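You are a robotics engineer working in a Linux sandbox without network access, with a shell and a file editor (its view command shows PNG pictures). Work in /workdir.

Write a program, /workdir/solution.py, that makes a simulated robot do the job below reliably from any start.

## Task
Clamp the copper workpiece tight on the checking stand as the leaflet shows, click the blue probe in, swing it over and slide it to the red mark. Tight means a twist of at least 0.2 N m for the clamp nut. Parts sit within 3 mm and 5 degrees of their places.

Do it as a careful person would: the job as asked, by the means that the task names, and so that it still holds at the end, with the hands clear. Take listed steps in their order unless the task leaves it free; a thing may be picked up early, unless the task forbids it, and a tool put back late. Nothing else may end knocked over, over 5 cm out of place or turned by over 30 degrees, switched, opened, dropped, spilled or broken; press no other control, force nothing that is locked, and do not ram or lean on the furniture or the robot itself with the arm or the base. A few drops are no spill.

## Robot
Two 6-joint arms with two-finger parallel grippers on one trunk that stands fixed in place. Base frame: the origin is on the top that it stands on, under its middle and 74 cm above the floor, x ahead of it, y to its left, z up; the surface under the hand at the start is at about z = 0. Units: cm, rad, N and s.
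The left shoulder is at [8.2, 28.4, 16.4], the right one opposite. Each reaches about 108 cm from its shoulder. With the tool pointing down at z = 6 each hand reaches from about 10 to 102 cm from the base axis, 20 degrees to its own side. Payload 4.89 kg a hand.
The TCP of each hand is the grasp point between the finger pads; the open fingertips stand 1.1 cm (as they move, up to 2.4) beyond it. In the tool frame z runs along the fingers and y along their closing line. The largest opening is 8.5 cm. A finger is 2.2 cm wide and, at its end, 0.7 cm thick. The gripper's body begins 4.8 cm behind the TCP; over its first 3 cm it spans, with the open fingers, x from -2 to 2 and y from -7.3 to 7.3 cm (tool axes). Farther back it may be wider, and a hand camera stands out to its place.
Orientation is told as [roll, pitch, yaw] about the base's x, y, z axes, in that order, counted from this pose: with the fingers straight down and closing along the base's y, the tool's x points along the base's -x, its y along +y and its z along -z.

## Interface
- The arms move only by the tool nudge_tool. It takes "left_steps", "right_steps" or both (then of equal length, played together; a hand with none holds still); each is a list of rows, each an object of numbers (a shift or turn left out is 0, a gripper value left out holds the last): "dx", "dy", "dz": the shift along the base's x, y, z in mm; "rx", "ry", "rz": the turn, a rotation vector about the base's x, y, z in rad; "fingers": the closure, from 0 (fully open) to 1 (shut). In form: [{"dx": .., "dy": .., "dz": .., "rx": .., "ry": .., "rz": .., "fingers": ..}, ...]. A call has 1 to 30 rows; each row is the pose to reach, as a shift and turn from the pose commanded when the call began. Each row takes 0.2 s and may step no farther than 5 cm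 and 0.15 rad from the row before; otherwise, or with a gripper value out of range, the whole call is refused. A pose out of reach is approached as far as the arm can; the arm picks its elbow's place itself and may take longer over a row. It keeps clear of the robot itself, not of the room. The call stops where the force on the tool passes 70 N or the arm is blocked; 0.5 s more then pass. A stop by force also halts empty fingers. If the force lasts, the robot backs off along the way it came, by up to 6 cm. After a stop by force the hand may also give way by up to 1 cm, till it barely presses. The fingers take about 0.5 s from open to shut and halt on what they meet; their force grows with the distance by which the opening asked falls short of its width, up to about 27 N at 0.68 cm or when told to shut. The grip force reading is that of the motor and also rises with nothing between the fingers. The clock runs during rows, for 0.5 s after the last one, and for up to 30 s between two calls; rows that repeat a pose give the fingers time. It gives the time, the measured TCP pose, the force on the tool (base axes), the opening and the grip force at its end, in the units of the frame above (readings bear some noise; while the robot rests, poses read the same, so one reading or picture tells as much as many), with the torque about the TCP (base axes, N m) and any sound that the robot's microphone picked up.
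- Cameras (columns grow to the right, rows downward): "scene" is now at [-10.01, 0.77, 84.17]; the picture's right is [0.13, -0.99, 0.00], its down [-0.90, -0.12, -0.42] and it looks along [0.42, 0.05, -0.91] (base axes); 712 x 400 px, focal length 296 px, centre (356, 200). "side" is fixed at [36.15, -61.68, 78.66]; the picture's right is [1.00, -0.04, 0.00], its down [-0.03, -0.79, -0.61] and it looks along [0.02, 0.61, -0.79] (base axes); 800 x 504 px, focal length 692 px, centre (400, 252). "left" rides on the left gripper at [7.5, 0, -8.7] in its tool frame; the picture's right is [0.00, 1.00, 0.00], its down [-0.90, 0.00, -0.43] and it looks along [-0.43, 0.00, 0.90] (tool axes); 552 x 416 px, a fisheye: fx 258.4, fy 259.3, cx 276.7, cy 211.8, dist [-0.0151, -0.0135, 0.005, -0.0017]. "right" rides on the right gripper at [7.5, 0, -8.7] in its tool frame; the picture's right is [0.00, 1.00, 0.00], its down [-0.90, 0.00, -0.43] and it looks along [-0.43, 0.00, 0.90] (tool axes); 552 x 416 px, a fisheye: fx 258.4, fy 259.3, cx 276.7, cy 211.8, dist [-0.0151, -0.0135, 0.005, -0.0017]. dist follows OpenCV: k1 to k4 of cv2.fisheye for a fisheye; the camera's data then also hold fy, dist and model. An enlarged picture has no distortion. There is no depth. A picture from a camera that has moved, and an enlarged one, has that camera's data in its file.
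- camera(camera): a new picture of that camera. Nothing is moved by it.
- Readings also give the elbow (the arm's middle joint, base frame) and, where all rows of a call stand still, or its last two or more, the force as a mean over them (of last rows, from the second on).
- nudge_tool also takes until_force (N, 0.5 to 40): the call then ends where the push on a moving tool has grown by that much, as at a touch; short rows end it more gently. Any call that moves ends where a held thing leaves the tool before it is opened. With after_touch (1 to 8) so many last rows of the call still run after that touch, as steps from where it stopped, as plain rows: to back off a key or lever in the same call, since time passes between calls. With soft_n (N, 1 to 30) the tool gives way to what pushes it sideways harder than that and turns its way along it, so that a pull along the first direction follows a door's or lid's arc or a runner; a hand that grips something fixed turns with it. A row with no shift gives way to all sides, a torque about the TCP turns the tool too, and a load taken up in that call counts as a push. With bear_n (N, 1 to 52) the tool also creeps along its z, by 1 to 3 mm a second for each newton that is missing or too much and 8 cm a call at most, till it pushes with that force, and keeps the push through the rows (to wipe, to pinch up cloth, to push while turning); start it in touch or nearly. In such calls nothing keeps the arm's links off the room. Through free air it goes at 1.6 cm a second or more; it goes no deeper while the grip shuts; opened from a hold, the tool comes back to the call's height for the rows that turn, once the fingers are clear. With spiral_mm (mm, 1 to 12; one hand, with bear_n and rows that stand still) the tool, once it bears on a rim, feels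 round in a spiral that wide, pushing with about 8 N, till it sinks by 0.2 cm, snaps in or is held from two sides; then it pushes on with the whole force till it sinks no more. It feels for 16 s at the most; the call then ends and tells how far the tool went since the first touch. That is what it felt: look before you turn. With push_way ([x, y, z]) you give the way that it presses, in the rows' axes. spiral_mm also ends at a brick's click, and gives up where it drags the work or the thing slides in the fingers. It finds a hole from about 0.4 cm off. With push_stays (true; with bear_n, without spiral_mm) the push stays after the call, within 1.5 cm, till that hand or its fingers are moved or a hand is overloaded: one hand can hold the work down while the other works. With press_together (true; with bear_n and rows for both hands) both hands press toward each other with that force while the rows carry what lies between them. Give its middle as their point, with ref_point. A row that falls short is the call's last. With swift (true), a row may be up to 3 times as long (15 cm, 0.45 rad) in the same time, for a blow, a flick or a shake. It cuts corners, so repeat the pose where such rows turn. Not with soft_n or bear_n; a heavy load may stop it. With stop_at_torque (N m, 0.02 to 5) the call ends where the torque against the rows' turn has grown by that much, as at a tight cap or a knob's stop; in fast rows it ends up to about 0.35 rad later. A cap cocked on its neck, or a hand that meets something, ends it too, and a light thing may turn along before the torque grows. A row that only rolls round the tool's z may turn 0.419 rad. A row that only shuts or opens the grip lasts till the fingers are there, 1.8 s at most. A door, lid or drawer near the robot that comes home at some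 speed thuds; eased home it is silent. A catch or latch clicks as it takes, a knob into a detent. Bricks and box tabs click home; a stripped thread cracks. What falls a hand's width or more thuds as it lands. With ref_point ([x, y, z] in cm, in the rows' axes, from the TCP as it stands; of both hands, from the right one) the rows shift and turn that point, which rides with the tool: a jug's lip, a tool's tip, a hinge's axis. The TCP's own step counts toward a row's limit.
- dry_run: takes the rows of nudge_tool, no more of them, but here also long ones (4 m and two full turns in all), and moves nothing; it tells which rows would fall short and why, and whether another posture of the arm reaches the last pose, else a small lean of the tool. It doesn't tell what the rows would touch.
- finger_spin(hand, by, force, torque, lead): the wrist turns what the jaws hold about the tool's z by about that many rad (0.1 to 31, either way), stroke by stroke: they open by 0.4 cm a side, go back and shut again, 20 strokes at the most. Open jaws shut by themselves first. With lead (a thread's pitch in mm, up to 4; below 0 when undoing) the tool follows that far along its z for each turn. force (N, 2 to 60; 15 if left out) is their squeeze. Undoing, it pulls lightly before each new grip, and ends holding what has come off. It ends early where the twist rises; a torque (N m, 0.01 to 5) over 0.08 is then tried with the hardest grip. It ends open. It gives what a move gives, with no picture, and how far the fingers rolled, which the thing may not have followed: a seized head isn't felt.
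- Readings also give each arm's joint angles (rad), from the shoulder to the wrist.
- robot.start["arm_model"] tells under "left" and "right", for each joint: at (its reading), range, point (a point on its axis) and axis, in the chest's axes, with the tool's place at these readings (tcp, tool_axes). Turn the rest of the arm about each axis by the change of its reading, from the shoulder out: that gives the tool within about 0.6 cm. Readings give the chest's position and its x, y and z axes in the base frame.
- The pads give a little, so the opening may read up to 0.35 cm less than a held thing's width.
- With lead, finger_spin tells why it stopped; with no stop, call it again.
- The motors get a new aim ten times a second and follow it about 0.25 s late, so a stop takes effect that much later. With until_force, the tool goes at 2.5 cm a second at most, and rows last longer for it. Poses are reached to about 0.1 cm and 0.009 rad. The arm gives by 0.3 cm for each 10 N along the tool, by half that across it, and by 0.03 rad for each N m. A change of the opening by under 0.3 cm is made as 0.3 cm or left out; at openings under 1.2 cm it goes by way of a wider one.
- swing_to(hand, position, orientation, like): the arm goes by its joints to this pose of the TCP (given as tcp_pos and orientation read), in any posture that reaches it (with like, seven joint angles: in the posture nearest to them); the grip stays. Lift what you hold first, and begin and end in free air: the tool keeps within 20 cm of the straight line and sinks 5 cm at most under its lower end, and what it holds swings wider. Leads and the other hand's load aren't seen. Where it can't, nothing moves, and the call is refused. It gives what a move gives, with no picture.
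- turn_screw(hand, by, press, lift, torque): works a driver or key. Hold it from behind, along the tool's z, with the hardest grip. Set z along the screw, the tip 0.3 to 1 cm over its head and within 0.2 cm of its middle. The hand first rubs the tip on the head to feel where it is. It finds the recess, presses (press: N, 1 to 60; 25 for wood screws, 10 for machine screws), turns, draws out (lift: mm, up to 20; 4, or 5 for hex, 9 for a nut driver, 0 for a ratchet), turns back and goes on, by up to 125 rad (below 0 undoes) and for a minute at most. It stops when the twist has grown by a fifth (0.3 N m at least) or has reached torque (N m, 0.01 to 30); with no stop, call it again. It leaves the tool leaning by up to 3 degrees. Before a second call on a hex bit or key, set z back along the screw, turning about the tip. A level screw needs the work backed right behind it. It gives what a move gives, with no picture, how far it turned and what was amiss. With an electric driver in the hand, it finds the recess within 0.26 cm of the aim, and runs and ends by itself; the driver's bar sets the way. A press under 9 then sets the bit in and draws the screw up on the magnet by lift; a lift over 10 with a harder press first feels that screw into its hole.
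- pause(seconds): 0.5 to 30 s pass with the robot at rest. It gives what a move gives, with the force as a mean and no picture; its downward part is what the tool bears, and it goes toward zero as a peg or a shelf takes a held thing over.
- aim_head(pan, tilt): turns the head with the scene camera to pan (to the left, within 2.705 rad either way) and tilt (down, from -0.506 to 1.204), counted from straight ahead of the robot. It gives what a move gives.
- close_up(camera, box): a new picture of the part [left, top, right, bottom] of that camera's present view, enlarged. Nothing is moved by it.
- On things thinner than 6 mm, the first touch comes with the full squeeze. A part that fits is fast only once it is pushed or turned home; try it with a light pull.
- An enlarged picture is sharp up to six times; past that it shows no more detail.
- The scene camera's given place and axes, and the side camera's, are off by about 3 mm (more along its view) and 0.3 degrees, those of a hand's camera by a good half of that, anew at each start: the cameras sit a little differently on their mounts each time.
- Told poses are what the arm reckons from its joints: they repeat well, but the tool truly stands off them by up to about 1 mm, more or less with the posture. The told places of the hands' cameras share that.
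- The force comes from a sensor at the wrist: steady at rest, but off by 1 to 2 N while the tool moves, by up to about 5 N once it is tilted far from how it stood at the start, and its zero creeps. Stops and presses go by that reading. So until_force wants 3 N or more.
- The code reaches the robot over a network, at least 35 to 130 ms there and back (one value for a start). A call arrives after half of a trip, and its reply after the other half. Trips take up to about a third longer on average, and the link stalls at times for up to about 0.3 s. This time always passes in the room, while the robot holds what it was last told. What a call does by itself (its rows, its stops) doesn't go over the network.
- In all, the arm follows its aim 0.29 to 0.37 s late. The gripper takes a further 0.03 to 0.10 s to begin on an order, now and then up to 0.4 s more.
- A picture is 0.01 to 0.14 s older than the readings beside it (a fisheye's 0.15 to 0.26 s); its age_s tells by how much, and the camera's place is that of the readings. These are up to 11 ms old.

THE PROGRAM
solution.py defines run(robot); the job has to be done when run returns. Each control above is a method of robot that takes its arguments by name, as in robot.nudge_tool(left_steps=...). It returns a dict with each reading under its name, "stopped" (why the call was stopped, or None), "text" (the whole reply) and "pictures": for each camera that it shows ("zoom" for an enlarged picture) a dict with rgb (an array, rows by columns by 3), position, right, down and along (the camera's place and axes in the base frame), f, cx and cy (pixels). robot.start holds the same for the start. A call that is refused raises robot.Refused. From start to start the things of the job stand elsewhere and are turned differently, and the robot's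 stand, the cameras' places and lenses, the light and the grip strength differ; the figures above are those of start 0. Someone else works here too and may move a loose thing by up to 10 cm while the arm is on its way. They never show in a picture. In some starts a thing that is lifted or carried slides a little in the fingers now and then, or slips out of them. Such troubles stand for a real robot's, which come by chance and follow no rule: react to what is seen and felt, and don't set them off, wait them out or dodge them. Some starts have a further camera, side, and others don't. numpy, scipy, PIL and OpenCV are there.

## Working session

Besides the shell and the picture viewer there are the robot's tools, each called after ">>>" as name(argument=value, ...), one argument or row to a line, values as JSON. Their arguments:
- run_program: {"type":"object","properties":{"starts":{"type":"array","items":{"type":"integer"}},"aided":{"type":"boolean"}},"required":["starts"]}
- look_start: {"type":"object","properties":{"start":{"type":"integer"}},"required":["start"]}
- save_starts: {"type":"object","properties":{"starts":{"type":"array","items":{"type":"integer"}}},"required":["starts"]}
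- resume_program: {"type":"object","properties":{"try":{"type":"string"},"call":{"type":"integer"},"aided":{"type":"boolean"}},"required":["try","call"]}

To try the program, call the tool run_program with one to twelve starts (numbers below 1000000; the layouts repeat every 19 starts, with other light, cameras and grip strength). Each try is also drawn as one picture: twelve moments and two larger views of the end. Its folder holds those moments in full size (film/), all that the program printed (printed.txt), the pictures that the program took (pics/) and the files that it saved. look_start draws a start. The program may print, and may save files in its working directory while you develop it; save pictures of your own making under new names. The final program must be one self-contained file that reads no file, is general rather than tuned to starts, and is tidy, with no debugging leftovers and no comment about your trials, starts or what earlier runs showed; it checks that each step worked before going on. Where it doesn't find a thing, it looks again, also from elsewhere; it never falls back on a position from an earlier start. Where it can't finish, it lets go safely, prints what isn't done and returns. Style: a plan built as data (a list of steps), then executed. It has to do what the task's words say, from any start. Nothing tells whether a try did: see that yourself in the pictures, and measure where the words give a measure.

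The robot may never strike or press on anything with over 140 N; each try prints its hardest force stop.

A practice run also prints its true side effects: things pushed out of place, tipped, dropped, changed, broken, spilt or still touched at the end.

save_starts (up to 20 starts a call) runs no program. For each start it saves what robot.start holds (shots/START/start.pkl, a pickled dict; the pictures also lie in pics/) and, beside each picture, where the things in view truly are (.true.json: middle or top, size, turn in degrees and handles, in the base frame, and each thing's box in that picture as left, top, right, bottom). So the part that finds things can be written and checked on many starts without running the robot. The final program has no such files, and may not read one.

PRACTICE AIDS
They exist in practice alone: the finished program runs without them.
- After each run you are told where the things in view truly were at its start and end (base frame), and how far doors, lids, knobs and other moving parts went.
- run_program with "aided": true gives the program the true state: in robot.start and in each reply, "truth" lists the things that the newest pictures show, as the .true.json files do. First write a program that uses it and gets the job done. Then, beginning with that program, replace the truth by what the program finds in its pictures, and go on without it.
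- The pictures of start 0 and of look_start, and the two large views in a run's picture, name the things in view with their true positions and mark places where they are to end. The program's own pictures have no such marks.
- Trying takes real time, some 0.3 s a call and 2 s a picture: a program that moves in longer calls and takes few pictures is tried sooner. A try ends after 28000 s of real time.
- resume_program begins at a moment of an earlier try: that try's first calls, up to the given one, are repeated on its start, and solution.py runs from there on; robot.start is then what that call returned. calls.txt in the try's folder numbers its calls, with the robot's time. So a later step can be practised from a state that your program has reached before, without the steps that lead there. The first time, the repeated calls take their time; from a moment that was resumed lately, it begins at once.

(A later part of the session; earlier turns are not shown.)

```bash
cd /workdir; cat src/30_things.py src/40_search.py
```

```text
# -------------------------------------------------------------- the things
# Shapes in cm, each in its own axes. Loose parts have their middle at zero.

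SIDE, BEVEL, DOWN, FOOT = (1, 0), (1, 1), (0, -1), (1, -1.5)
LAPS = around(2 * np.pi, 2 * np.pi)
ANY_YAW = around(4.0, 0.2)
LEANS = (0, -0.2, 0.2, -0.35, 0.35, -0.55, 0.55, 0.8)
SLANTS = (1.0, 0.8, -0.55, -0.4)


def lies(pitch):
    return abs(np.sin(pitch)) > 0.5


@dataclass(eq=False)
class Part:
    name: str
    outline: Outline
    colour: str
    half: tuple     # half its length, width and height
    rests: tuple    # (height of its middle, pitch) in which it can rest
    tips: float     # the fingertips' level on it, from its middle
    match: float    # the least score of its outline that is believed
    grain: float = 0.08
    two_ended: bool = False
    perch: float = 0.0  # the height of its middle on its wooden block, if it has one
    play: tuple = (0.8, 0.05)   # how far off the fingers' middle and how askew it may be held
    detail: Outline = None      # what shows of it in the fingers, if that is more

    def has_heading(self, pose):
        return not self.outline.turned or lies(pose[4])

    def is_sure(self, score):
        return score > self.match + 0.15

    def spans(self, pose, grips):
        """The part's width between the fingers at each grip: across it, or from end to end."""
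        by_ends = self.has_heading(pose) & (abs(np.sin(grips[..., 3] - pose[3])) > 0.7)
        return 2 * np.where(by_ends, self.half[2], self.half[1])

    def grips(self, pose, floor):
        """The poses of a hand that grip the part, if that rests so on this floor.

        A part that is not upright is taken at a slant, so that the hand can tip it
        a quarter turn and set it down again; or else straight from above.
        A short one that lies close to something may be taken by its ends.
        """
        turns = [0, np.pi] if self.has_heading(pose) else [0]
        if pose[4]:
            one_way = self.has_heading(pose) and not self.two_ended
            aside = max(self.tips + 0.25, 1.7 - self.half[2]) if lies(pose[4]) else 0.4
            ways = [(turn, lean, aside * np.sign(lean)) for turn in turns for lean in (0, *SLANTS)
                    if not (one_way and lean * np.cos(turn) < 0)]
            if lies(pose[4]) and max(self.half) < 3:
                ways += [(turn + QUARTER + askew, 0, aside) for turn in turns
                         for askew in around(0.4, 0.2) for aside in around(0.9, 0.3)]
            level = max(pose[2] - 1.2, floor + 0.1)
        else:
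            ways = [(turn, lean, 0) for turn in turns for lean in (LEANS if self.half[2] < 3 else [0])]
            level = max(pose[2] + self.tips, floor + 0.1)
        yaws = pose[3] + LAPS if self.has_heading(pose) else ANY_YAW
        grips = np.array([(pose[0] + aside * np.cos(yaw + turn), pose[1] + aside * np.sin(yaw + turn),
                           level + 1.1 * (np.cos(lean) + abs(np.sin(lean))), yaw + turn, lean)
                          for turn, lean, aside in ways for yaw in yaws])
        if pose[4]:
            grips[grips[:, 4] == 0, 2] += max(pose[2] - floor - 3, 0)
        reaches = finger_reach(self.spans(pose, grips)) - 1.1
        return shifted(grips, reaches[:, None] * axes_of(grips)[..., 2])

    def solids(self, pose):
        length, width, height = self.half
        if self.outline.turned:
            return [post(pose, (0, 0), width, -height, height)]
        return [block(pose, (-length, length), (-width, width), (-height, 0.4)),
                post(pose, BOSS, 1.4, 0, height)]


BOSS = (2.2, 0)
PIN = Part("pin", Outline(
    ring(0.38, 1.5, facing=BEVEL), ring(0.5, 1.33, facing=BEVEL), flanks(0.5, -1.3, 1.3),
    shading(0.5, -1.3, 1.3), ring(0.5, -1.35, facing=SIDE, count=24), ring(0.38, -1.5, facing=FOOT),
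    turned=True),
    "steel", (0.5, 0.5, 1.5), ((1.5, 0), (0.5, QUARTER)), tips=0.35, match=0.42, two_ended=True)
PAST_PIN = [Outline(flanks(0.5, *span, 6), shading(0.5, *span, 4), turned=True)
            for span in ((2.5, 4.5), (-4.5, -2.5))]
BOSS_RINGS = Outline(ring(1.39, 0.8, BOSS), ring(0.52, 0.8, BOSS))
WORKPIECE_FACE = Outline(rectangle(-5.68, 5.68, -2.19, 2.19, 0.4), ring(0.64, 0.4, (4.8, 0)),
                         ring(0.64, 0.4, (-4.8, 0)), ring(0.57, 0.4, (-1.6, 0)))
WORKPIECE = Part(
    "workpiece",
    Outline(WORKPIECE_FACE.samples, BOSS_RINGS.samples, WORKPIECE_FACE.mirrored(-0.2).samples, glance=0.2),
    "copper", (5.7, 2.2, 0.8), ((0.8, 0), (5.7, QUARTER), (0.75, 3.2)), tips=-0.5, match=0.42, grain=0.16)
WASHER = Part("washer", Outline(
    ring(1.28, 0.15, count=32), ring(0.46, 0.15), ring(1.3, -0.15, facing=SIDE), turned=True),
    "steel", (1.3, 1.3, 0.2), ((0.2, 0),), tips=-0.22, match=0.6, perch=2.1)
NUT = Part("nut", Outline(
    ring(1.27, 0.75, count=24), ring(1.27, 0.75, facing=SIDE), ring(0.46, 0.75), flanks(1.28, -0.3, 0.7, 3),
    ring(1.27, -0.28, facing=SIDE, count=24), ring(1.27, -0.28, facing=DOWN),
    ring(0.8, -0.75, facing=FOOT, count=24), ring(0.46, -0.75, facing=DOWN), turned=True),
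    "black", (1.3, 1.3, 0.75), ((0.75, 0), (1.3, QUARTER), (0.75, np.pi)),
    tips=-0.45, match=0.45, play=(0.15, 0.05))
PROBE = Part("probe", Outline(
    ring(0.62, 5.8), ring(1.15, 5.15, facing=BEVEL, count=24), flanks(1.15, -0.7, 4.65),
    ring(1.15, -0.8, facing=SIDE, count=24), turned=True),
    "blue", (1.15, 1.15, 6.0), ((1.15, QUARTER),), tips=2.9, match=0.55, perch=6.6, play=(6.0, QUARTER),
    detail=Outline(
        ring(0.43, 6.05), ring(0.62, 5.53, facing=SIDE), ring(0.99, 5.53), flanks(1.15, -0.4, 4.65),
        *(ring(1.15, z, facing=SIDE, count=24) for z in (5.24, -0.55)),
        *(ring(1.15, z, facing=(1, -0.3)) for z in (0.68, 1.18, 1.68)),
        flanks(0.6, -4.4, -2.6, 4), ring(0.6, -4.5, facing=SIDE, count=32), turned=True))

# The stand's zero is on the table, under the middle of its blue plate.
PLATE_TOP = 2.0
HOLES = ((-8.25, -5.3), (-8.25, 4.3))
STUD = (-8.25, 1.1)
THREAD_LEAD = 1.25  # mm
PIVOT = (1.77, -4.92)
BOLTS = ((-3.48, -7.51), (-3.48, 7.23), (3.58, 7.23))
STAND = Outline(
    rectangle(-11.7, -4.77, -8.5, 8.46, PLATE_TOP, 0.8, 10),
    rectangle(-4.77, 4.75, -8.5, 8.46, PLATE_TOP, 0.8, 10)[10:],
    *(ring(0.54, 1.92, hole) for hole in HOLES),
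    *(ring(0.57, 2.22, bolt, count=12) for bolt in BOLTS),
    ring(1.1, 9.7, PIVOT), ring(0.34, 4.3, STUD, count=12))


def stand_solids(pose):
    return [block(pose, (-11.2, 4.25), (-8, 8), (0, PLATE_TOP), 0.5),
            post(pose, PIVOT, 2.0, 0, 9.7), post(pose, STUD, 0.45, 0, 4.3),
            *(post(pose, bolt, 0.6, 0, 2.25) for bolt in BOLTS)]


# The swing arm's zero is under the pivot; swung home it has the stand's yaw.
# The slide's zero is the arm's, shifted outward by its travel.
KNOB = (-13.5, 0)
KNOB_TOP = 11.2
SOCKET = (-7.2, 2.2)
SOCKET_TOP = 8.8
SCALE_TOP = 8.0
SWING_ARM = Outline(
    ring(1.1, 9.7), ring(0.7, KNOB_TOP, KNOB), line((-5.2, -2.44, SCALE_TOP), (-14, -2.44, SCALE_TOP)),
    *(line((-2, y, 8.45), (-12.5, y, 8.45), count=12) for y in (-0.79, 0.79)))
SLIDE = Outline(ring(0.63, SOCKET_TOP, SOCKET), ring(1.19, SOCKET_TOP, SOCKET, count=24),
                rectangle(-8.45, -5.95, -1.1, 1.1, SOCKET_TOP, 0.2, 4)[:12])


def swing_solids(arm, slide):
    return [block(arm, (-14.3, 0), (-2.5, 0.8), (7, 8.45)), post(arm, KNOB, 0.7, 8, KNOB_TOP),
            block(slide, (-8.45, -5.95), (-1.2, 1.2), (6.8, SOCKET_TOP)),
            post(slide, SOCKET, 1.2, 6.8, SOCKET_TOP)]


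# The leaflet's zero is the middle of its foot; it leans back from there.
LEAFLET_LEAN = 0.495
LEAFLET = Outline(
    line((0, -21, 0), (0, 21, 0), count=40),
    *(line((0, y, 0), (8.6, y, 15.9), count=16) for y in (-21, 21)))


def leaflet_solid(pose):
    return block(pose_of(pose[:3], pose[3], LEAFLET_LEAN), (-0.2, 12), (-21, 21), (-1, 30.5), 0.4)


# ------------------------------------------------------------------ search

AREA = np.array([[3.0, -38.0], [68.0, 44.0]])   # the table's part that is searched
OVERVIEW = AREA + [[-1, -7], [12, 7]]


def level_grid(area, z, step):
    xs, ys = (np.arange(low, high, step) for low, high in area.T)
    return np.stack(np.broadcast_arrays(xs[:, None], ys[None], z), -1)


def area_round(point, reach):
    return point[:2] + np.array([[-reach], [reach]])


def seeds(view, colour, area, z, step, radius):
    """Places at the level z around which the picture mostly has that colour."""
    places = level_grid(area, z, step)
    share = view.sample(view.colours[colour], view.project(places))
    share = cv2.blur(share, (max(1, int(2 * radius / step)),) * 2)
    return places[share > 0.6]


def among_edges(view, places, reach, grain):
    """Those of the places around which the picture has many edges."""
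    scale = view.pixels_per_cm(places.mean(0))
    density = cv2.blur(np.linalg.norm(view.edges(grain * scale), axis=2), (int(2 * reach * scale) | 1,) * 2)
    return places[view.sample(density, view.project(places)) > 0.31]


def best_apart(poses, scores, apart, count):
    """The best (score, pose) pairs, none nearer to a better one than that."""
    found = []
    while len(poses) and len(found) < count:
        best = scores.argmax()
        found.append((scores[best], poses[best]))
        keep = np.linalg.norm(poses[:, :2] - poses[best, :2], axis=1) > apart
        poses, scores = poses[keep], scores[keep]
    return found


def best_of(found):
    return max(found, key=lambda pair: pair[0], default=(0.0, None))


def polished(view, outline, pose, spread, grain):
    """The pose fitted ever more finely, with its score."""
    pose = fit(lambda p: [(view, outline, p)], pose, spread, (grain, 0.7 * grain, 0.5 * grain))
    return view.score(outline, pose, 0.5 * grain)[0], pose


def find_fixture(view, outline, places, yaws, grain):
    """The best (score, pose) of a big thing standing on the table."""
    poses = with_yaws(places.reshape(-1, 3) * [1, 1, 0], yaws)
    rough = best_apart(poses, view.score(outline, poses, grain), 1.0, 5) if len(poses) else []
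    return best_of(polished(view, outline, pose, [1, 1, 0, 0.1, 0], grain) for _, pose in rough)


def misgiving(view, part, pose, solids, black):
    """What speaks against a match: a less usual rest, or signs of something else.

    The nut's underside has faint edges, so a match counts for more.
    """
    def blackness(radius):
        return view.sample(black, view.project(pose[:3] + ring(radius, 0)[:, 0])).mean()

    doubt = 0.09 * lies(pose[4])
    if part is NUT:
        doubt += 0.3 * blackness(2.7) + 0.4 * max(0.6 - blackness(0.8), 0)
        doubt -= 0.13 * (axes_of(pose)[:, 2] @ (view.eye - pose[:3]) < 0)
    if part is WORKPIECE and pose[4]:
        boss = (view.score(BOSS_RINGS.mirrored(-0.2), pose, grain)[0] for grain in (0.08, 0.16))
        doubt = 0.12 + 0.5 * max(0, *boss)
    if part is PIN:
        core = view.project(point_on(pose, np.outer((0, 1.5), UP)))
        doubt += 0.3 * blackness(1.9) + 0.3 * (1 - view.sample(view.colours["steel"], core).min())
        doubt += 0.15 * sum(max(view.score(edges, pose, 0.08)[0], 0) for edges in PAST_PIN)
        doubt += np.clip(0.8 - min(solid.distance(pose[:3]) for solid in solids), 0, 0.3)
        doubt += 0.17 * (pose[2] > PLATE_TOP + 1)
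    return doubt


def find_part(view, part, floor, z, pitch, area, solids):
    """Likely (score, pose) pairs of a part over a floor, with its middle at the level z.

    Places at which the picture shows one of the solids are passed over.
    """
    def sheen(poses):
        return 0.35 * view.gleam(poses) if part is PIN and pitch else np.zeros(len(poses))

    def best(poses, blur, count):
        return best_apart(poses, view.score(outline, poses, blur) + sheen(poses), 0.8, count)

    outline, grain, step = part.outline, part.grain, 3 * part.grain
    places = seeds(view, part.colour, area, z, step, 0.8 * part.half[1])
    places = places[floor.is_under(places)]
    if len(places) and part.colour in ("steel", "black"):
        places = among_edges(view, places, 1.3 * part.half[1], grain)
    ends = places[:, None] + np.outer((-0.9, 1.0), UP) * part.half[1 if lies(pitch) else 2]
    uncovered = view.uncovered(solids)
    places = places[view.sample(uncovered, view.project(ends)).any(1)]
    if not len(places):
        return []
    turn, headings = 0, [[0.0]]
    if part.has_heading(pose_of(places[0], 0, pitch)):
        turn = 1.3 * step / max(part.half)
        headings = [around(QUARTER, turn) + way for way in (0, np.pi)][:2 - part.two_ended]
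    blur, count = (1.3 * grain, 40) if part is PIN else (1.8 * grain, 20)
    found = []
    for yaws in headings:
        for _, pose in best(with_yaws(places, yaws, pitch), blur, count):
            found += best(grid(pose, x=around(5 * grain, grain), y=around(5 * grain, grain),
                               yaw=np.unique([-turn / 2, 0, turn / 2])), grain, 1)
    black = view.colours["black"] * uncovered
    found.sort(key=lambda pair: misgiving(view, part, pair[1], solids, black) - pair[0])
    fitted = [polished(view, outline, pose, [0.15, 0.15, 0, turn / 3, 0], grain) for _, pose in found[:6]]
    return [(score + sheen(pose[None])[0] - misgiving(view, part, pose, solids, black), pose)
            for score, pose in fitted]


def find_propped(view, part, pose):
    """If a part near that pose plainly leans on something, the pose in which it would lie level."""
    starts = grid(pose, z=[0.4], yaw=[0] if part.has_heading(pose) else [0, QUARTER], pitch=[-0.4, 0.4])
    score, seen = best_of(polished(view, part.outline, start, [0.4, 0.4, 0.4, 0.2, 0.2], 0.15)
                          for start in starts)
    return pose_of((*seen[:2], pose[2]), seen[3], pose[4]) if part.is_sure(score - 0.1) else None


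def find_slide(view, arm):
    """The (score, frame) of the slide on the arm, while its socket is empty."""
    frames = np.array([moved(arm, (-travel, 0, 0)) for travel in np.arange(-0.3, 4.6, 0.1)])
    frame = frames[view.score(SLIDE, frames, 0.1).argmax()]
    return polished(view, SLIDE, frame, [0.05, 0.05, 0, 0, 0], 0.08)


def place_on_scale(view, arm, colour):
    """How far out along the arm's scale a colour shows, or None."""
    pixels = np.argwhere(view.colours[colour])[:, ::-1]
    along, across, _ = ((view.on_level(pixels, SCALE_TOP) - arm[:3]) @ axes_of(arm)).T
    places = -along[(along > -13) & (along < -5) & (across > -2.3) & (across < -1.0)]
    return np.median(places) if len(places) > 10 else None


def find_wood(view):
    """The level rectangles, as (pose, half sizes), that wooden blocks stand on."""
    step, wood = 0.2, view.colours["wood"]
    seen = [view.sample(wood, view.project(level_grid(AREA, z, step))) > 0.5 for z in (0, 1)]
    blobs = cv2.findContours((seen[0] & seen[1]).astype(np.uint8), cv2.RETR_EXTERNAL,
                             cv2.CHAIN_APPROX_SIMPLE)[0]
    boxes = [cv2.minAreaRect(blob[..., ::-1].copy()) for blob in blobs]
    return [(pose_of((*(AREA[0] + step * np.array(middle)), 0), np.radians(angle)),
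             step * (np.array(size) + 1) / 2)
            for middle, size, angle in boxes if min(size) * step > 2.2]
```

```bash
cd /workdir; cat src/45_bench.py src/50_hand.py
```

```text
# --------------------------------------------------------------- the bench

ORIGIN = pose_of((0, 0, 0))
TABLE = block(ORIGIN, (-30, 150), (-150, 150), (-5, 0))
TRUNK = [post(ORIGIN, (0, 0), 5.6, 0, 7), block(ORIGIN, (-13, 7.5), (-2.9, 2.9), (7, 9.6)),
         block(ORIGIN, (-13, 1.5), (-2.5, 2.5), (7, 30)),
         *(post(ORIGIN, (6, y), 12.5, 0, 5) for y in (-42, 42))]


class Bench:
    """What is known of the things on the table."""

    def __init__(self):
        self.stand = self.leaflet = None
        self.swing = self.travel = 0.0
        self.wood, self.holder = [], []
        self.fitted = []    # (part, pose) of what has been put in place
        self.loose = {}     # for each part still needed, its likely (score, pose) pairs
        self.wanted = [WORKPIECE, PROBE, NUT, WASHER, PIN, PIN]
        self.lost_at = None     # where the part in hand was last known to be
        self.doubted = []   # (part, pose) where a closer look showed nothing
        self.blocked = []   # grips on the way to which the fingers met something

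    def arm_frame(self, swing=None):
        pivot = moved(self.stand, (*PIVOT, 0))
        return pose_of(pivot[:3], pivot[3] + (self.swing if swing is None else swing))

    def slide_frame(self):
        return moved(self.arm_frame(), (-self.travel, 0, 0))

    def fixtures(self):
        return [*TRUNK, *stand_solids(self.stand), leaflet_solid(self.leaflet),
                *swing_solids(self.arm_frame(), self.slide_frame())]

    def bounds(self):
        """The table, its ends that are not searched, and the wall behind the leaflet."""
        return [TABLE, *(block(ORIGIN, (20, 150), ys, (0, 10)) for ys in ((-150, -41), (50, 150))),
                block(ORIGIN, (self.leaflet[0] + 19, 150), (-150, 150), (0, 150))]

    def parts(self, but_kind=None):
        """The (part, pose) of everything fitted, and of the likeliest loose parts."""
        return self.fitted + [(part, pose) for part, found in self.loose.items() if part is not but_kind
                              for score, pose in found[:self.wanted.count(part)] if score > part.match]

    def solids(self, but=None):
        """Everything that a hand has to keep clear of, but the part at that pose."""
        kept = [solid for part, pose in self.parts() for solid in part.solids(pose)
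                if but is None or np.linalg.norm(pose[:3] - but[:3]) > 0.95]
        return self.bounds() + self.fixtures() + self.wood + self.holder + kept

    def find_fixtures(self, view):
        """Look for the stand and the leaflet; tells whether both show."""
        plate = seeds(view, "slate", AREA, PLATE_TOP, 0.6, 3.5)
        score, stand = find_fixture(view, STAND, plate, around(np.pi, 0.07), 0.35)
        if score < 0.5:
            return False
        behind = level_grid(stand[:2] + np.array([[-2, -25], [26, 25]]), 0, 0.7)
        score, self.leaflet = find_fixture(view, LEAFLET, behind, around(0.35, 0.035), 0.5)
        self.stand = pose_of(stand[:3], wrapped(stand[3]))
        return score > 0.6

    def find_swing_arm(self, view):
        """The (score, frame) of the swing arm."""
        frames = np.array([self.arm_frame(angle) for angle in np.arange(-0.1, 1.6, 0.01)])
        frame = frames[view.score(SWING_ARM, frames, 0.15).argmax()]
        return polished(view, SWING_ARM, frame, [0.1, 0.1, 0, 0.03, 0], 0.12)

    def rank(self, part, found):
        """Keep those of these places of a part that are worth a closer look, the best first."""
        def doubt(pose):
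            return 0.3 * sum(other is part and np.linalg.norm(pose[:2] - where[:2]) < 1.0
                             for other, where in self.doubted)

        scores = np.array([score - doubt(pose) for score, pose in found])
        ranked = best_apart(np.array([pose for _, pose in found]), scores, 1.5, 5)
        self.loose[part] = [(score, pose) for score, pose in ranked if score > part.match - 0.14]

    def floors(self, part):
        """The level tops on which a part may come to lie."""
        slabs = [other.solids(pose)[0] for other, pose in self.parts(part) if other is WORKPIECE]
        return [TABLE, stand_solids(self.stand)[0], *self.wood, *slabs]

    def floor_under(self, part, pose):
        return max(floor.top() for floor in self.floors(part)
                   if floor is TABLE or floor.is_under(pose[:3]) and floor.top() < pose[2])

    def stances(self, part, floors):
        """The ways (floor, height of its middle, pitch) in which a part may rest, likeliest first."""
        perches = [(wood, part.perch, 0) for wood in self.wood if part.perch]
        return [perches] + [[(floor, floor.top() + z, pitch) for floor in floors] for z, pitch in part.rests]

    def search(self, part, views, stances, area=AREA):
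        """Likely (score, pose) pairs of a part that rests in one of these ways."""
        solids = self.fixtures() + self.wood
        solids += [solid for other, pose in self.parts(part) for solid in other.solids(pose)]
        return [pair for view in views for floor, z, pitch in stances
                for pair in find_part(view, part, floor, z, pitch, area,
                                      [solid for solid in solids if solid.top() > floor.top() + 0.1])]

    def search_all(self, part, view, area):
        """Likely (score, pose) pairs of a part, however it rests."""
        return self.search(part, [view], sum(self.stances(part, self.floors(part)), []), area)

    def find_loose(self, overview, tiles):
        """Look for everything that is not in place yet."""
        self.loose = {}
        self.wood = [Solid(pose, (*half, 1.6)) for pose, half in find_wood(overview)]
        for part in dict.fromkeys(self.wanted):
            found = []
            for stances in self.stances(part, [TABLE]):
                found += self.search(part, [overview] if part is WORKPIECE else tiles, stances)
                self.rank(part, found)
                if sum(part.is_sure(score) for score, _ in self.loose[part]) >= self.wanted.count(part):
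                    break
        for part, pose in self.parts():
            if part is PROBE and not pose[4] and part in self.wanted:
                self.holder = [post(at_height(pose, 0), (0, 0), 3.2, 0, 4.6)]
            for wood in self.wood:
                if part is WASHER and wood.is_under(pose[:3]):
                    wood.half = (*wood.half[:2], 1.1)

    def replace(self, part, old, new):
        """Note that a loose part is no longer at one pose, or is now at another."""
        kept = [(score, pose) for score, pose in self.loose.get(part, [])
                if old is None or np.linalg.norm(pose[:2] - old[:2]) > 1.5]
        self.loose[part] = kept if new is None else [(1.0, new)] + kept

    def note_fitted(self, part, pose):
        self.fitted.append((part, pose))
        self.wanted.remove(part)

    def place_of(self, part):
        return next(pose for other, pose in self.fitted if other is part)

    def set_swing(self, swing, travel):
        """Note the arm's angle and the slide's travel; a fitted probe rides along."""
        self.swing, self.travel = swing, travel
        for part, pose in self.fitted:
            if part is PROBE:
                pose[:2] = point_on(self.slide_frame(), (*SOCKET, 0))[:2]

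    def follow_socket(self, place):
        """Note the arm's angle and the slide's travel that bring the socket to this place."""
        x, y, _ = (place[:3] - self.arm_frame(0)[:3]) @ axes_of(self.stand)
        out = np.sqrt(x ** 2 + y ** 2 - SOCKET[1] ** 2)
        self.set_swing(wrapped(np.arctan2(y, x) - np.arctan2(SOCKET[1], -out)), out + SOCKET[0])

    def doubt(self, part, pose):
        self.doubted.append((part, pose))
        self.replace(part, pose, None)


# ---------------------------------------------------------------- the hands

class Trouble(Exception):
    """Something that the job needs could not be done."""


@dataclass
class Hold:
    """A part between the fingers, with its pose in the hand's axes.

    The flat pads leave that pose no yaw but none or half a turn.
    """
    part: Part
    local: np.ndarray
    span: float

    @classmethod
    def between(cls, hand_pose, part, pose):
        flip = np.pi * (part.has_heading(pose) and np.cos(pose[3] - hand_pose[3]) < 0)
        offset = (pose[:3] - hand_pose[:3]) @ axes_of(hand_pose) * [1, 0, 1]
        lean = pose[4] - np.cos(flip) * hand_pose[4]
        local = pose_of(offset, flip, wrapped(lean, np.pi * (2 - part.two_ended)))
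        return cls(part, local, part.spans(pose, hand_pose))

    def is_straight(self):
        """Whether the part stands well enough along the fingers to be fitted."""
        return (abs(self.local[[0, 4]]) < self.part.play).all()

    def pivoted(self, pitch):
        """The part's pose, if it has turned to that pitch about the spot where it is pinched."""
        pinch, flip = -1.7 * UP, self.local[3]
        turned = pose_of(pinch, 0, (pitch - self.local[4]) * np.cos(flip))
        return pose_of(point_on(turned, self.local[:3] - pinch), flip, pitch)

    def seen_in(self, view, hand_pose):
        """The part's pose in the fingers as a view shows it: it may have sunk, or even turned."""
        outline = self.part.detail or self.part.outline

        def best(trials, grain, toll):
            strays = np.linalg.norm((trials - self.pivoted(trials[0, 4]))[:, :3], axis=1)
            return best_of(zip(view.score(outline, carried(hand_pose, trials), grain) - toll * strays, trials))

        def fitted(start, spread, toll):
            local = fit(lambda v: [(view, outline, carried(hand_pose, v))], start, spread, (0.07, 0.05, 0.03))
            return best(local[None], 0.03, toll)

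        drops = np.outer(np.arange(0, 1.5, 0.06), -UP @ axes_of(hand_pose))
        _, start = best(self.local + np.pad(drops, ((0, 0), (0, 2))), 0.06, 0)
        score, sunk = fitted(start, [0.05, 0.05, 0.15, 0, 0.005], 0)
        trials = [best(grid(self.pivoted(pitch), x=around(1, 0.1), z=around(1.2, 0.1)), 0.06, 0.16)
                  for pitch in self.local[4] + around(0.6, 0.03)]
        trials.sort(key=lambda pair: -pair[0])
        rival, askew = best_of(fitted(start, [0.3, 0.05, 0.3, 0, 0.1], 0.16) for _, start in trials[:8])
        differs = np.linalg.norm((askew - sunk) * [0.4, 0, 0.4, 0, max(self.part.half)]) > 0.2
        log("hold", self.part.name, self.local, "sunk", score, sunk - self.local, "askew", rival, askew - self.local, differs)  #DEV
        return (askew if differs and rival > 1.18 * score else sunk) * [1, 0, 1, 1, 1]

    def hand_poses(self, seat):
        """The poses of the hand that hold the part in that seat."""
        flip, lean = self.local[3:]
        yaws = seat[3] - flip + (ANY_YAW if self.part.outline.turned else LAPS)
        if self.part.outline.turned:
            seat = pose_of(seat[:3], seat[3], np.copysign(seat[4], lean))
        poses = with_yaws(seat[None, :3], yaws, np.cos(flip) * wrapped(seat[4] - lean))
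        return moved(poses, -self.local[:3])

    def hand_pose(self, seat, yaw):
        """That one of them which is turned most nearly to this yaw."""
        poses = self.hand_poses(seat)
        return poses[abs(poses[:, 3] - yaw).argmin()]

    def balls(self):
        spans = [np.linspace(-half, half, int(half) + 2) for half in self.part.half]
        points = np.stack(np.meshgrid(*spans), -1).reshape(-1, 3)
        return np.pad(point_on(self.local, points), ((0, 0), (0, 1)))


def carried(hand_pose, local):
    """The pose of a held part in the base frame, or of each in an array of them."""
    angles = local[..., 3:] + hand_pose[3:] * np.cos(local[..., 3:4] * [0, 1])
    return np.concatenate([point_on(hand_pose, local[..., :3]), angles], -1)


class Hand:
    """One arm with its gripper and camera."""

    CAMERA = np.array([-7.5, 0, 8.7])
    CAMERA_AXES = np.array([[0, 1, 0], [0.903, 0, 0.43], [0.43, 0, -0.903]])
    GIVE = np.array([0.015, 0.015, 0.03])   # cm for each newton

    def __init__(self, robot, name, sounds):
        self.robot, self.name, self.sounds = robot, name, sounds
        self.side = 1 if name == "left" else -1
        self.lens = robot.start["pictures"][name]
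        self.base = np.add(robot.start["arm_model"][name]["point"][0], robot.start["chest position"])
        self.mount = np.zeros(6)
        self.stand = None   # the stand's pose as this hand sees it
        self.hold = None
        self.way_out = UP   # the direction from which it has come to its place
        self.way_back = []  # its last route, reversed
        self.read(robot.start)

    def read(self, reply):
        def reading(key):
            return np.array(reply[f"{self.name}_{key}"])

        self.stopped, self.text = reply["stopped"], reply["text"]
        self.sounds += re.findall(r"\w+", " ".join(re.findall(r"heard: (.*)", self.text)))
        self.force, self.width = reading("contact_force"), float(reading("grip_width"))
        self.axes = Rotation.from_euler("xyz", reading("orientation")).as_matrix()
        joints = reading("joint angles")
        wound = self.side * (joints[6] - joints[0])
        yaw = wound + wrapped(np.arctan2(-self.axes[0, 1], self.axes[1, 1]) - wound)
        self.pose = pose_of(reading("tcp_pos"), yaw, np.arctan2(-self.axes[2, 0], self.axes[2, 2]))

    def heading(self, poses):
        """The direction in which the arm points when the hand is at these poses."""
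        out = poses[:, :3] + 24.2 * axes_of(poses)[..., 2] - self.base
        aside = np.arcsin(np.minimum(13.4 / np.hypot(out[:, 0], out[:, 1]), 1))
        return np.arctan2(out[:, 1], out[:, 0]) + self.side * aside

    def balls(self, poses, width, loaded=False):
        """The gripper, the three wrist joints and maybe the load at each pose."""
        local = gripper_balls(width)
        if loaded and self.hold:
            local = np.vstack([local, self.hold.balls()])
        axes, heading = axes_of(poses), self.heading(poses)
        across = np.stack([-np.sin(heading), np.cos(heading), 0 * heading], 1)
        third = poses[:, :3] + 24.2 * axes[..., 2]
        second = third - 10 * unit(np.cross(across, axes[..., 2]))
        wrist = np.stack([third, second, second + self.side * 12.7 * across], 1)
        centres = np.hstack([poses[:, None, :3] + local[:, :3] @ axes.transpose(0, 2, 1), wrist])
        radii = np.broadcast_to([*local[:, 3], 6.5, 6.5, 6.5], centres.shape[:2])
        return np.dstack([centres, radii])

    def rows_to(self, poses):
        turns = Rotation.from_matrix(axes_of(poses) @ self.axes.T).as_rotvec()
        long_way = turns[:, 2] * (poses[:, 3] - self.pose[3]) < -0.5
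        turns[long_way] -= 2 * np.pi * unit(turns[long_way])
        return [dict(zip(("dx", "dy", "dz", "rx", "ry", "rz"), row.tolist()))
                for row in np.hstack([10 * (poses[:, :3] - self.pose[:3]), turns])]

    def nudge(self, rows, **options):
        self.read(self.robot.nudge_tool(**{self.name + "_steps": rows}, **options))

    def dry_run(self, path):
        rows = self.rows_to(subdivided([self.pose, *path], 40, 1.2))
        return self.robot.dry_run(**{self.name + "_steps": rows})["text"]

    def can_follow(self, path):
        return "every row is in reach" in self.dry_run(path)

    def may_reach(self, pose):
        return "no clear posture" not in self.dry_run([pose])

    def follow(self, path, step=None, **options):
        """Move through these poses; tells whether the hand got to the end."""
        step = step or (2.5 if self.hold else 4.0)
        return self.play(subdivided([self.pose, *path], step, 0.032 * max(step, 2)), **options)

    def play(self, poses, **options):
        for first in range(0, len(poses), 20):
            leg = poses[first:first + 20]
            self.nudge(self.rows_to(leg), **options)
            miss = abs(self.pose - leg[-1])
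            if self.stopped or miss[:3].max() > 0.6 or miss[3:].max() > 0.05:
                return False
        return True

    def settle(self, pose):
        """Go to a pose nearby, in free air, and get there exactly."""
        for _ in range(4):
            miss = abs(self.pose - pose)
            if miss[:3].max() < 0.025 and miss[3:].max() < 0.003:
                break
            self.follow([pose], 1.0, until_force=15)
            if self.stopped:
                raise Trouble(f"the {self.name} hand has met something")

    def feel(self, pose, force=4.0, step=0.3):
        """Move gently toward a pose, stopping at a touch; tells how far it fell short."""
        self.follow([pose], step, until_force=force)
        return np.linalg.norm(self.pose[:3] - pose[:3])

    def press(self, force, **options):
        self.nudge([{}] * 8, bear_n=force, push_way=[0, 0, -1], **options)

    def bear_down(self, force, low_enough):
        """Press for as long as the hand keeps sinking."""
        for _ in range(6):
            level = self.pose[2]
            self.press(force)
            if not low_enough < self.pose[2] < level - 0.25:
                break

    def ease(self, free_force):
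        """Give way to whatever pushes harder than it did in free air."""
        for _ in range(3):
            push = self.force - free_force
            if np.linalg.norm(push) < 2.5:
                break
            self.follow([shifted(self.pose, push * self.GIVE)])

    def open_to(self, width):
        self.nudge([{"fingers": float(np.clip(1 - width / OPEN, 0, 1))}])

    def shut(self):
        self.open_to(0)
        self.wait()

    def spin(self, angle, squeeze, torque):
        """Screw on what is between the fingers; tells the twist that stopped it, if any."""
        self.read(self.robot.finger_spin(hand=self.name, by=angle, force=squeeze, torque=torque,
                                         lead=THREAD_LEAD))
        log("spin text", [l for l in self.text.split("\n") if not l.startswith(("left", "right", "chest", "clock", "head"))])  #DEV
        slipped = re.search(r"at about ([\d.]+) N m", self.text)
        return float(slipped[1]) if slipped else torque * ("rose to the torque" in self.text)

    def spans(self, width):
        return abs(self.width - width) < 0.45

    def check_grip(self):
        if not self.spans(self.hold.span):
            raise Trouble(f"the {self.hold.part.name} has slipped in the fingers")

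    def wait(self):
        self.read(self.robot.pause(seconds=0.5))

    def look(self, point, radius):
        """An enlarged picture of what lies within that radius of a point."""
        self.wait()
        lens = self.lens
        ray = self.CAMERA_AXES @ ((point - self.pose[:3]) @ self.axes - self.CAMERA)
        angle = np.arctan2(np.hypot(*ray[:2]), ray[2])
        bent = angle * np.polyval([*lens["dist"][::-1], 1], angle ** 2)
        middle = np.array([lens["cx"], lens["cy"]]) + lens["f"] * bent * unit(ray[:2])
        reach = lens["f"] * np.arctan(radius / np.linalg.norm(ray))
        return enlarged(self.robot, self.name, lens, middle - reach, middle + reach, self.mount)


def enlarged(robot, camera, picture, low, high, mount):
    """A new view of the part of a camera's picture between two corners."""
    size = np.array(np.shape(picture["rgb"])[1::-1])
    box = np.concatenate([np.clip(low, 0, size - 20), np.clip(high, 20, size)]).astype(int)
    return View(robot.close_up(camera=camera, box=box.tolist())["pictures"]["zoom"], mount)


def head_views(robot, mount, areas):
    """An enlarged picture of each of these areas of the table, from the head."""
    robot.aim_head(pan=0.0, tilt=1.1)
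    robot.pause(seconds=0.5)
    whole = View(robot.camera(camera="scene")["pictures"]["scene"])
    corners = [whole.project(np.array([(x, y, 1) for x in area[:, 0] for y in area[:, 1]])) for area in areas]
    return [enlarged(robot, "scene", whole.picture, box.min(0), box.max(0), mount) for box in corners]
```

```bash
cd /workdir; cat src/60_worker.py
```

```text
# ------------------------------------------- getting about, looking, handling

LOOKOUT = (48, 26, 44)      # the left hand's place while the head looks at the table
ASIDE = (45, 50, 38)        # its place while the right hand works
HUB = (28, 0, 0)            # over this point either hand can turn freely
STANDOFF = 7.0


class Worker:
    """The two hands at the bench, and their skills."""

    def __init__(self, robot):
        self.robot = robot
        self.sounds = []
        self.hands = [Hand(robot, name, self.sounds) for name in ("left", "right")]
        self.bench = Bench()
        self.head_mount = np.zeros(6)
        self.surveyed = False   # whether the bench's loose parts are up to date

    # -- getting about

    def routes(self, hand, goal):
        """Paths to the goal, as low as they can be: straight, then by the hub."""
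        solids = self.bench.solids()

        def room(*path):
            return gaps(hand.balls(subdivided(path, 1.5, 0.1), hand.width, True), solids).min()

        def leg(start, end, lowest):
            for z in np.arange(lowest, max(lowest + 1, 45), 1.5):
                ends = [at_height(start, z), at_height(end, z)]
                if room(*ends) > 1.4:
                    return ends
            return ends

        start = hand.pose
        hub_in, hub_out = (pose_of(HUB, *pose[3:]) for pose in (start, goal))
        yield [*leg(start, goal, max(start[2], goal[2])), goal]
        for lowest in (goal[2], 28):
            yield [*leg(start, hub_in, start[2]), *leg(hub_in, hub_out, max(lowest, goal[2])),
                   *leg(hub_out, goal, goal[2]), goal]

    def travel(self, hand, goal, *then):
        """Go to the goal, if it and the poses after it can be reached; tells whether."""
        for path in self.routes(hand, goal):
            if hand.can_follow([*path, *then]):
                start, hand.way_out = hand.pose, UP
                arrived = hand.follow(path)
                if hand.stopped:
                    raise Trouble(f"the {hand.name} hand was stopped on its way: {hand.stopped}")
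                hand.way_back = [*path[::-1], start] if arrived else []
                return arrived
        return False

    def park(self, hand, place):
        goal = pose_of(np.multiply(place, (1, hand.side, 1)))
        if np.linalg.norm(hand.pose - goal) < 1 or self.travel(hand, goal):
            return
        if not (hand.way_back and hand.follow(hand.way_back) and self.travel(hand, goal)):
            raise Trouble(f"the {hand.name} arm cannot get out of the way")

    def hands_for(self, point):
        """The nearer hand, then the other one, each with the bench to itself."""
        for hand, idle in (self.hands, self.hands[::-1])[::1 if point[1] > -3 else -1]:
            self.park(idle, ASIDE)
            yield hand

    def approach(self, hand, targets, starts, costs, width, solids):
        """Go to the start of the best way in to a target that is clear and in reach.

        Returns that target's index, or None.
        """
        stages = [shifted(targets, share * (starts - targets)[:, :3] + 0.25 * UP)
                  for share in (0, 0.15, 0.3, 0.5, 0.75, 1)]
        room = np.min([gaps(hand.balls(stage, width), solids) for stage in stages], 0)
        twist = abs(targets[:, 3] - hand.heading(targets))
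        costs = (costs + (np.maximum(1.5 - room, 0) ** 2).sum(1) + 0.1 * twist ** 2
                 + 0.2 * np.minimum(abs(targets[:, 3] - hand.pose[3]), 0.5))
        costs[(room.min(1) < 0.2) | (twist > 2.9)] = np.inf
        wrists = backed(targets, 24)[:, :3]
        for _ in range(40):
            index = costs.argmin()
            start, target = starts[index], targets[index]
            if np.isinf(costs[index]):
                break
            near = np.linalg.norm(hand.pose - start) < 1.0 and hand.can_follow([start, target])
            if near:
                hand.settle(start)
            if near or hand.may_reach(target) and self.travel(hand, start, target):
                if not near: log("approach", hand.name, target, "room", room[index].min(), "cost", costs[index], "try", _)  #DEV
                hand.way_out = unit(start[:3] - target[:3] + 0.01 * UP)
                return index
            alike = np.linalg.norm(wrists - wrists[index], axis=1) < 3
            costs += np.where(abs(targets[:, 3] - target[3]) < 0.3, np.inf, 3.0) ** alike - 1
        log("no approach", hand.name, targets[0], "tries", _, "room", room.min(1).max())  #DEV
        return None

    def withdraw(self, hand, distance=STANDOFF):
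        """Draw the hand back the way it came."""
        start = hand.pose
        hand.follow([shifted(start, distance * hand.way_out)], 2.0)
        if np.linalg.norm(hand.pose[:3] - start[:3]) < distance / 2:
            raise Trouble(f"the {hand.name} hand was stopped drawing back: {hand.stopped}")

    # -- looking

    def head_views(self, *areas):
        """With the arms out of sight, an enlarged picture of each area from the head."""
        for hand in sorted(self.hands, key=lambda hand: hand.pose[2]):
            self.park(hand, LOOKOUT)
        return head_views(self.robot, self.head_mount, areas)

    def survey(self):
        xs, ys = np.linspace(*AREA[:, 0], 4), np.linspace(*AREA[:, 1], 3)
        tiles = [np.array([[xs[i] - 2, ys[j] - 2], [xs[i + 1] + 3, ys[j + 1] + 2]])
                 for i in range(3) for j in range(2)]
        overview, *views = self.head_views(OVERVIEW, *tiles)
        self.bench.find_loose(overview, views)
        self.surveyed = True
        log("survey", *(f"{p.name} {[(round(float(s), 2), q.round(1).tolist()) for s, q in f]}" for p, f in self.bench.loose.items()))  #DEV

    def look_round(self, part, spot):
        """Look for a part with a hand's camera, from above a spot on the table."""
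        poses = np.vstack([with_yaws((spot + 22 * UP)[None], around(2.4, 0.4), lean) for lean in (0, 0.3)])
        poses = shifted(poses, -0.7 * (axes_of(poses) @ Hand.CAMERA) * [1, 1, 0])
        bench = self.bench
        for hand in self.hands_for(spot):
            hand.open_to(OPEN)
            if self.approach(hand, poses, poses, 3 * poses[:, 4], OPEN, bench.solids()) is not None:
                view = hand.look(spot, 14)
                found = bench.search_all(part, view, area_round(spot, 13))
                bench.rank(part, [pair for pair in found if pair[0] > part.match - 0.07] + bench.loose[part])
                log("look round", spot, [(round(float(s), 2), q.round(1).tolist()) for s, q in bench.loose[part]])  #DEV
                note("round", view, part=part.name, hand=hand.pose, spot=spot)  #DEV
                return

    def locate(self, part):
        """The best (score, pose) of a loose part, looked for all over the table if need be."""
        bench = self.bench
        if not self.surveyed:
            self.survey()
        start, bench.lost_at = bench.lost_at, None
        if start is None:
            start = bench.stand[:3]
        else:
            self.look_round(part, start)
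        spots = start + grid(ORIGIN, x=around(64, 16), y=around(80, 16))[:, :3]
        spots = spots[((spots[:, :2] > AREA[0]) & (spots[:, :2] < AREA[1])).all(1)]
        for solid in (*TRUNK, leaflet_solid(bench.leaflet)):
            spots = spots[solid.distance(spots + 2 * UP) > -1.5]
        for spot in spots[np.argsort(np.linalg.norm(spots - start, axis=1))]:
            if not bench.loose[part]:
                self.look_round(part, spot)
        if not bench.loose[part]:
            self.surveyed, bench.doubted = False, []
            raise Trouble(f"the {part.name} is nowhere to be seen")
        return bench.loose[part][0]

    def lose_track(self, pose):
        """Note that a part is somewhere near this pose, and others may have moved."""
        self.bench.lost_at, self.surveyed = pose[:3] * [1, 1, 0], False

    def examine(self, hand, part, pose):
        """A part's exact pose from close by, or None if it is not about there."""
        view = hand.look(pose[:3], max(part.half) + 3)
        found = self.bench.search_all(part, view, area_round(pose, 3))
        score, seen = best_of((score + 0.12 * max(1 - np.linalg.norm((seen - pose)[:3]), 0) - 0.06, seen)
                              for score, seen in found)
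        if seen is not None:
            spread = [0.2, 0.2, 0, 0.05 * part.has_heading(seen), 0]
            seen = polished(view, part.outline, seen, spread, 0.06)[1]
        log("examine", part.name, score, seen, None if seen is None else seen - pose, truth(part))  #DEV
        note("examine", view, part=part.name, hand=hand.pose, pose=seen)  #DEV
        if score > part.match:
            return seen
        return None if seen is None or part is PIN else find_propped(view, part, seen)

    # -- handling

    def reach_over(self, part, pose):
        """Bring a hand in line with its grip on a part; returns the hand and that grip, or None."""
        grips = part.grips(pose, self.bench.floor_under(part, pose))
        starts, leans = backed(grips, STANDOFF), abs(grips[:, 4])
        solids = self.bench.solids(but=pose)
        eyes = starts[:, :3] + axes_of(starts) @ Hand.CAMERA
        costs = 24 * np.maximum(0.5 - leans, 0) if pose[4] else 8 * (leans > 0) + 6 * leans
        costs += 2.0 * (gaps(sight_lines(eyes, pose[:3]), solids).min(1) < 0.5)
        costs += 3.0 * abs(np.sin(2 * (grips[:, 3] - pose[3]))) * part.has_heading(pose)
        for other in self.bench.blocked:
            costs += 6.0 * ((np.linalg.norm(grips[:, :3] - other[:3], axis=1) < 1.5)
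                            & (abs(wrapped(grips[:, 3] - other[3], np.pi)) < 0.5))
        spans = part.spans(pose, grips)
        for span in dict.fromkeys(spans):
            fitting = np.where(spans == span, costs, np.inf)
            for hand in self.hands_for(pose):
                for width in (span + 1.4, span + 0.7):
                    if abs(hand.width - width) > 0.3:
                        hand.open_to(width)
                    index = self.approach(hand, grips, starts, fitting, width, solids)
                    if index is not None:
                        return hand, grips[index]
        return None

    def line_up(self, part):
        """Get a hand over a part, as seen from close by; returns the hand, its grip and the part's pose."""
        for _ in range(10):
            score, pose = self.locate(part)
            hand, grip = self.reach_over(part, pose) or (None, None)
            seen = hand and self.examine(hand, part, pose)
            if seen is None:
                self.bench.doubt(part, pose)
                if hand and part.is_sure(score):
                    self.lose_track(pose)
                continue
            self.bench.replace(part, pose, seen)
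            grips = part.grips(seen, self.bench.floor_under(part, seen))
            changes = np.linalg.norm((grips - grip) * [1, 1, 1, 3, 3], axis=1)
            if seen[4] == pose[4] and changes.min() < 0.4:
                return hand, grips[changes.argmin()], seen
        raise Trouble(f"no hand gets at the {part.name}")

    def pick_up(self, part):
        """Find a part, grip it and lift it; returns the hand."""
        hand, grip, pose = self.line_up(part)
        hand.settle(backed(grip, STANDOFF))
        reached = hand.feel(grip) < 0.3
        if reached:
            hand.shut()
        else:
            self.bench.blocked.append(grip)
        log("gripped", hand.pose, hand.pose - grip, hand.width, hand.force, _G)  #DEV
        if not (reached and hand.spans(part.spans(pose, grip))):
            self.let_go(hand)
            self.lose_track(pose)
            raise Trouble(f"the fingers did not get round the {part.name}")
        hand.hold = Hold.between(hand.pose, part, pose)
        self.bench.replace(part, pose, None)
        lifted = shifted(hand.pose, UP)
        hand.follow([lifted, backed(lifted, 5 if part is PROBE else 2.5)], 1.0)
        self.measure_hold(hand)
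        hand.check_grip()
        return hand

    def measure_hold(self, hand):
        """See how the part sits in the fingers now."""
        hold = hand.hold
        view = hand.look(carried(hand.pose, hold.local)[:3], max(hold.part.half) + 1.5)
        note("hold", view, part=hold.part.name, hand=hand.pose, local=hold.local, width=hand.width)  #DEV
        if hand.spans(2 * hold.part.half[1]):
            hold.local = hold.seen_in(view, hand.pose)

    def carry_over(self, hand, seat, height, solids):
        """Carry the held part to this height over its seat, allowing for how it has slid.

        Returns the hand's pose for the part in the seat, or None.
        """
        for _ in range(3):
            targets = hand.hold.hand_poses(seat)
            index = self.approach(hand, targets, shifted(targets, height * UP), 0, hand.width + 1.2, solids)
            if index is None:
                break
            self.measure_hold(hand)
            home = hand.hold.hand_pose(seat, targets[index, 3])
            if np.linalg.norm((home - targets[index]) * [1, 1, 1, 5, 5]) < 0.5:
                return home
        return None

    def let_go(self, hand):
        """Open the fingers a little and draw the hand back."""
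        hand.open_to(min(hand.width + 1.2, OPEN))
        hand.hold = None
        self.withdraw(hand)

    def lower(self, hand, home, entry, push):
        """Lower the held part till it bears, feeling for the way in if it catches.

        Tells whether it got home.
        """
        hand.settle(shifted(home, (entry + 0.8) * UP))
        hand.wait()
        free_force = hand.force
        hand.feel(shifted(home, -0.5 * UP), 4.0, 0.15)
        log("touch", hand.pose - home, hand.force - free_force, bool(hand.stopped))  #DEV
        hand.bear_down(push, home[2] + 0.2)
        for _ in range(2):
            if entry and hand.pose[2] - home[2] > 0.5:
                hand.press(push, spiral_mm=4)
                log("spiral", hand.pose - home, hand.force - free_force, hand.stopped)  #DEV
                hand.bear_down(push, home[2] + 0.2)
        log("press", hand.pose - home, hand.force - free_force, bool(hand.stopped))  #DEV
        hand.ease(free_force)
        return abs(hand.pose[2] - home[2]) < 0.5

    def resting_places(self, hand):
        """Where the held part may be left, as (pose, entry): upright if it can be, at worst as it is."""
        part, bench = hand.hold.part, self.bench
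        if part is PROBE:
            yield from ((at_height(holder.pose, part.perch), 4.0) for holder in bench.holder)
        spots = level_grid(np.array([[18, -20], [44, 22]]), 1.0, 2.0).reshape(-1, 3)
        room = np.min([solid.distance(spots) for solid in bench.solids()[1:]], 0)
        costs = (0.03 * np.linalg.norm(spots - hand.pose[:3], axis=1)
                 + 0.1 * np.maximum(abs(spots[:, 1]) - 10, 0) - np.minimum(room, part.half[0] + 8))
        yaw = bench.stand[3] + np.copysign(QUARTER, np.sin(hand.pose[3] + hand.hold.local[3]))
        lowest = min(hand.hold.balls()[:, 2].min(), -finger_reach(hand.width))
        for z, pitch in (*part.rests, (hand.hold.local[2] - lowest, hand.hold.local[4])):
            for _, spot in best_apart(spots, -costs, 4, 8):
                for turn in [0] if part.outline.turned else [0, np.pi]:
                    yield pose_of((*spot[:2], z), yaw + turn, pitch), 0

    def set_down(self, hand):
        """Leave the held part where it is safe and can be picked up again."""
        part = hand.hold.part
        for place, entry in self.resting_places(hand):
            home = self.carry_over(hand, shifted(place, 0.3 * UP), entry + 2.5, self.bench.solids(but=place))
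            if home is not None and (self.lower(hand, shifted(home, -0.3 * UP), entry, 3) or not entry):
                pose = carried(hand.pose, hand.hold.local)
                log("set down", pose, hand.force)  #DEV
                self.bench.replace(part, None, pose_of((*pose[:2], place[2]), pose[3], place[4]))
                if not entry and (place[2], place[4]) not in part.rests:
                    self.lose_track(pose)
                self.let_go(hand)
                return
        raise Trouble(f"there is no free spot for the {part.name}")
```

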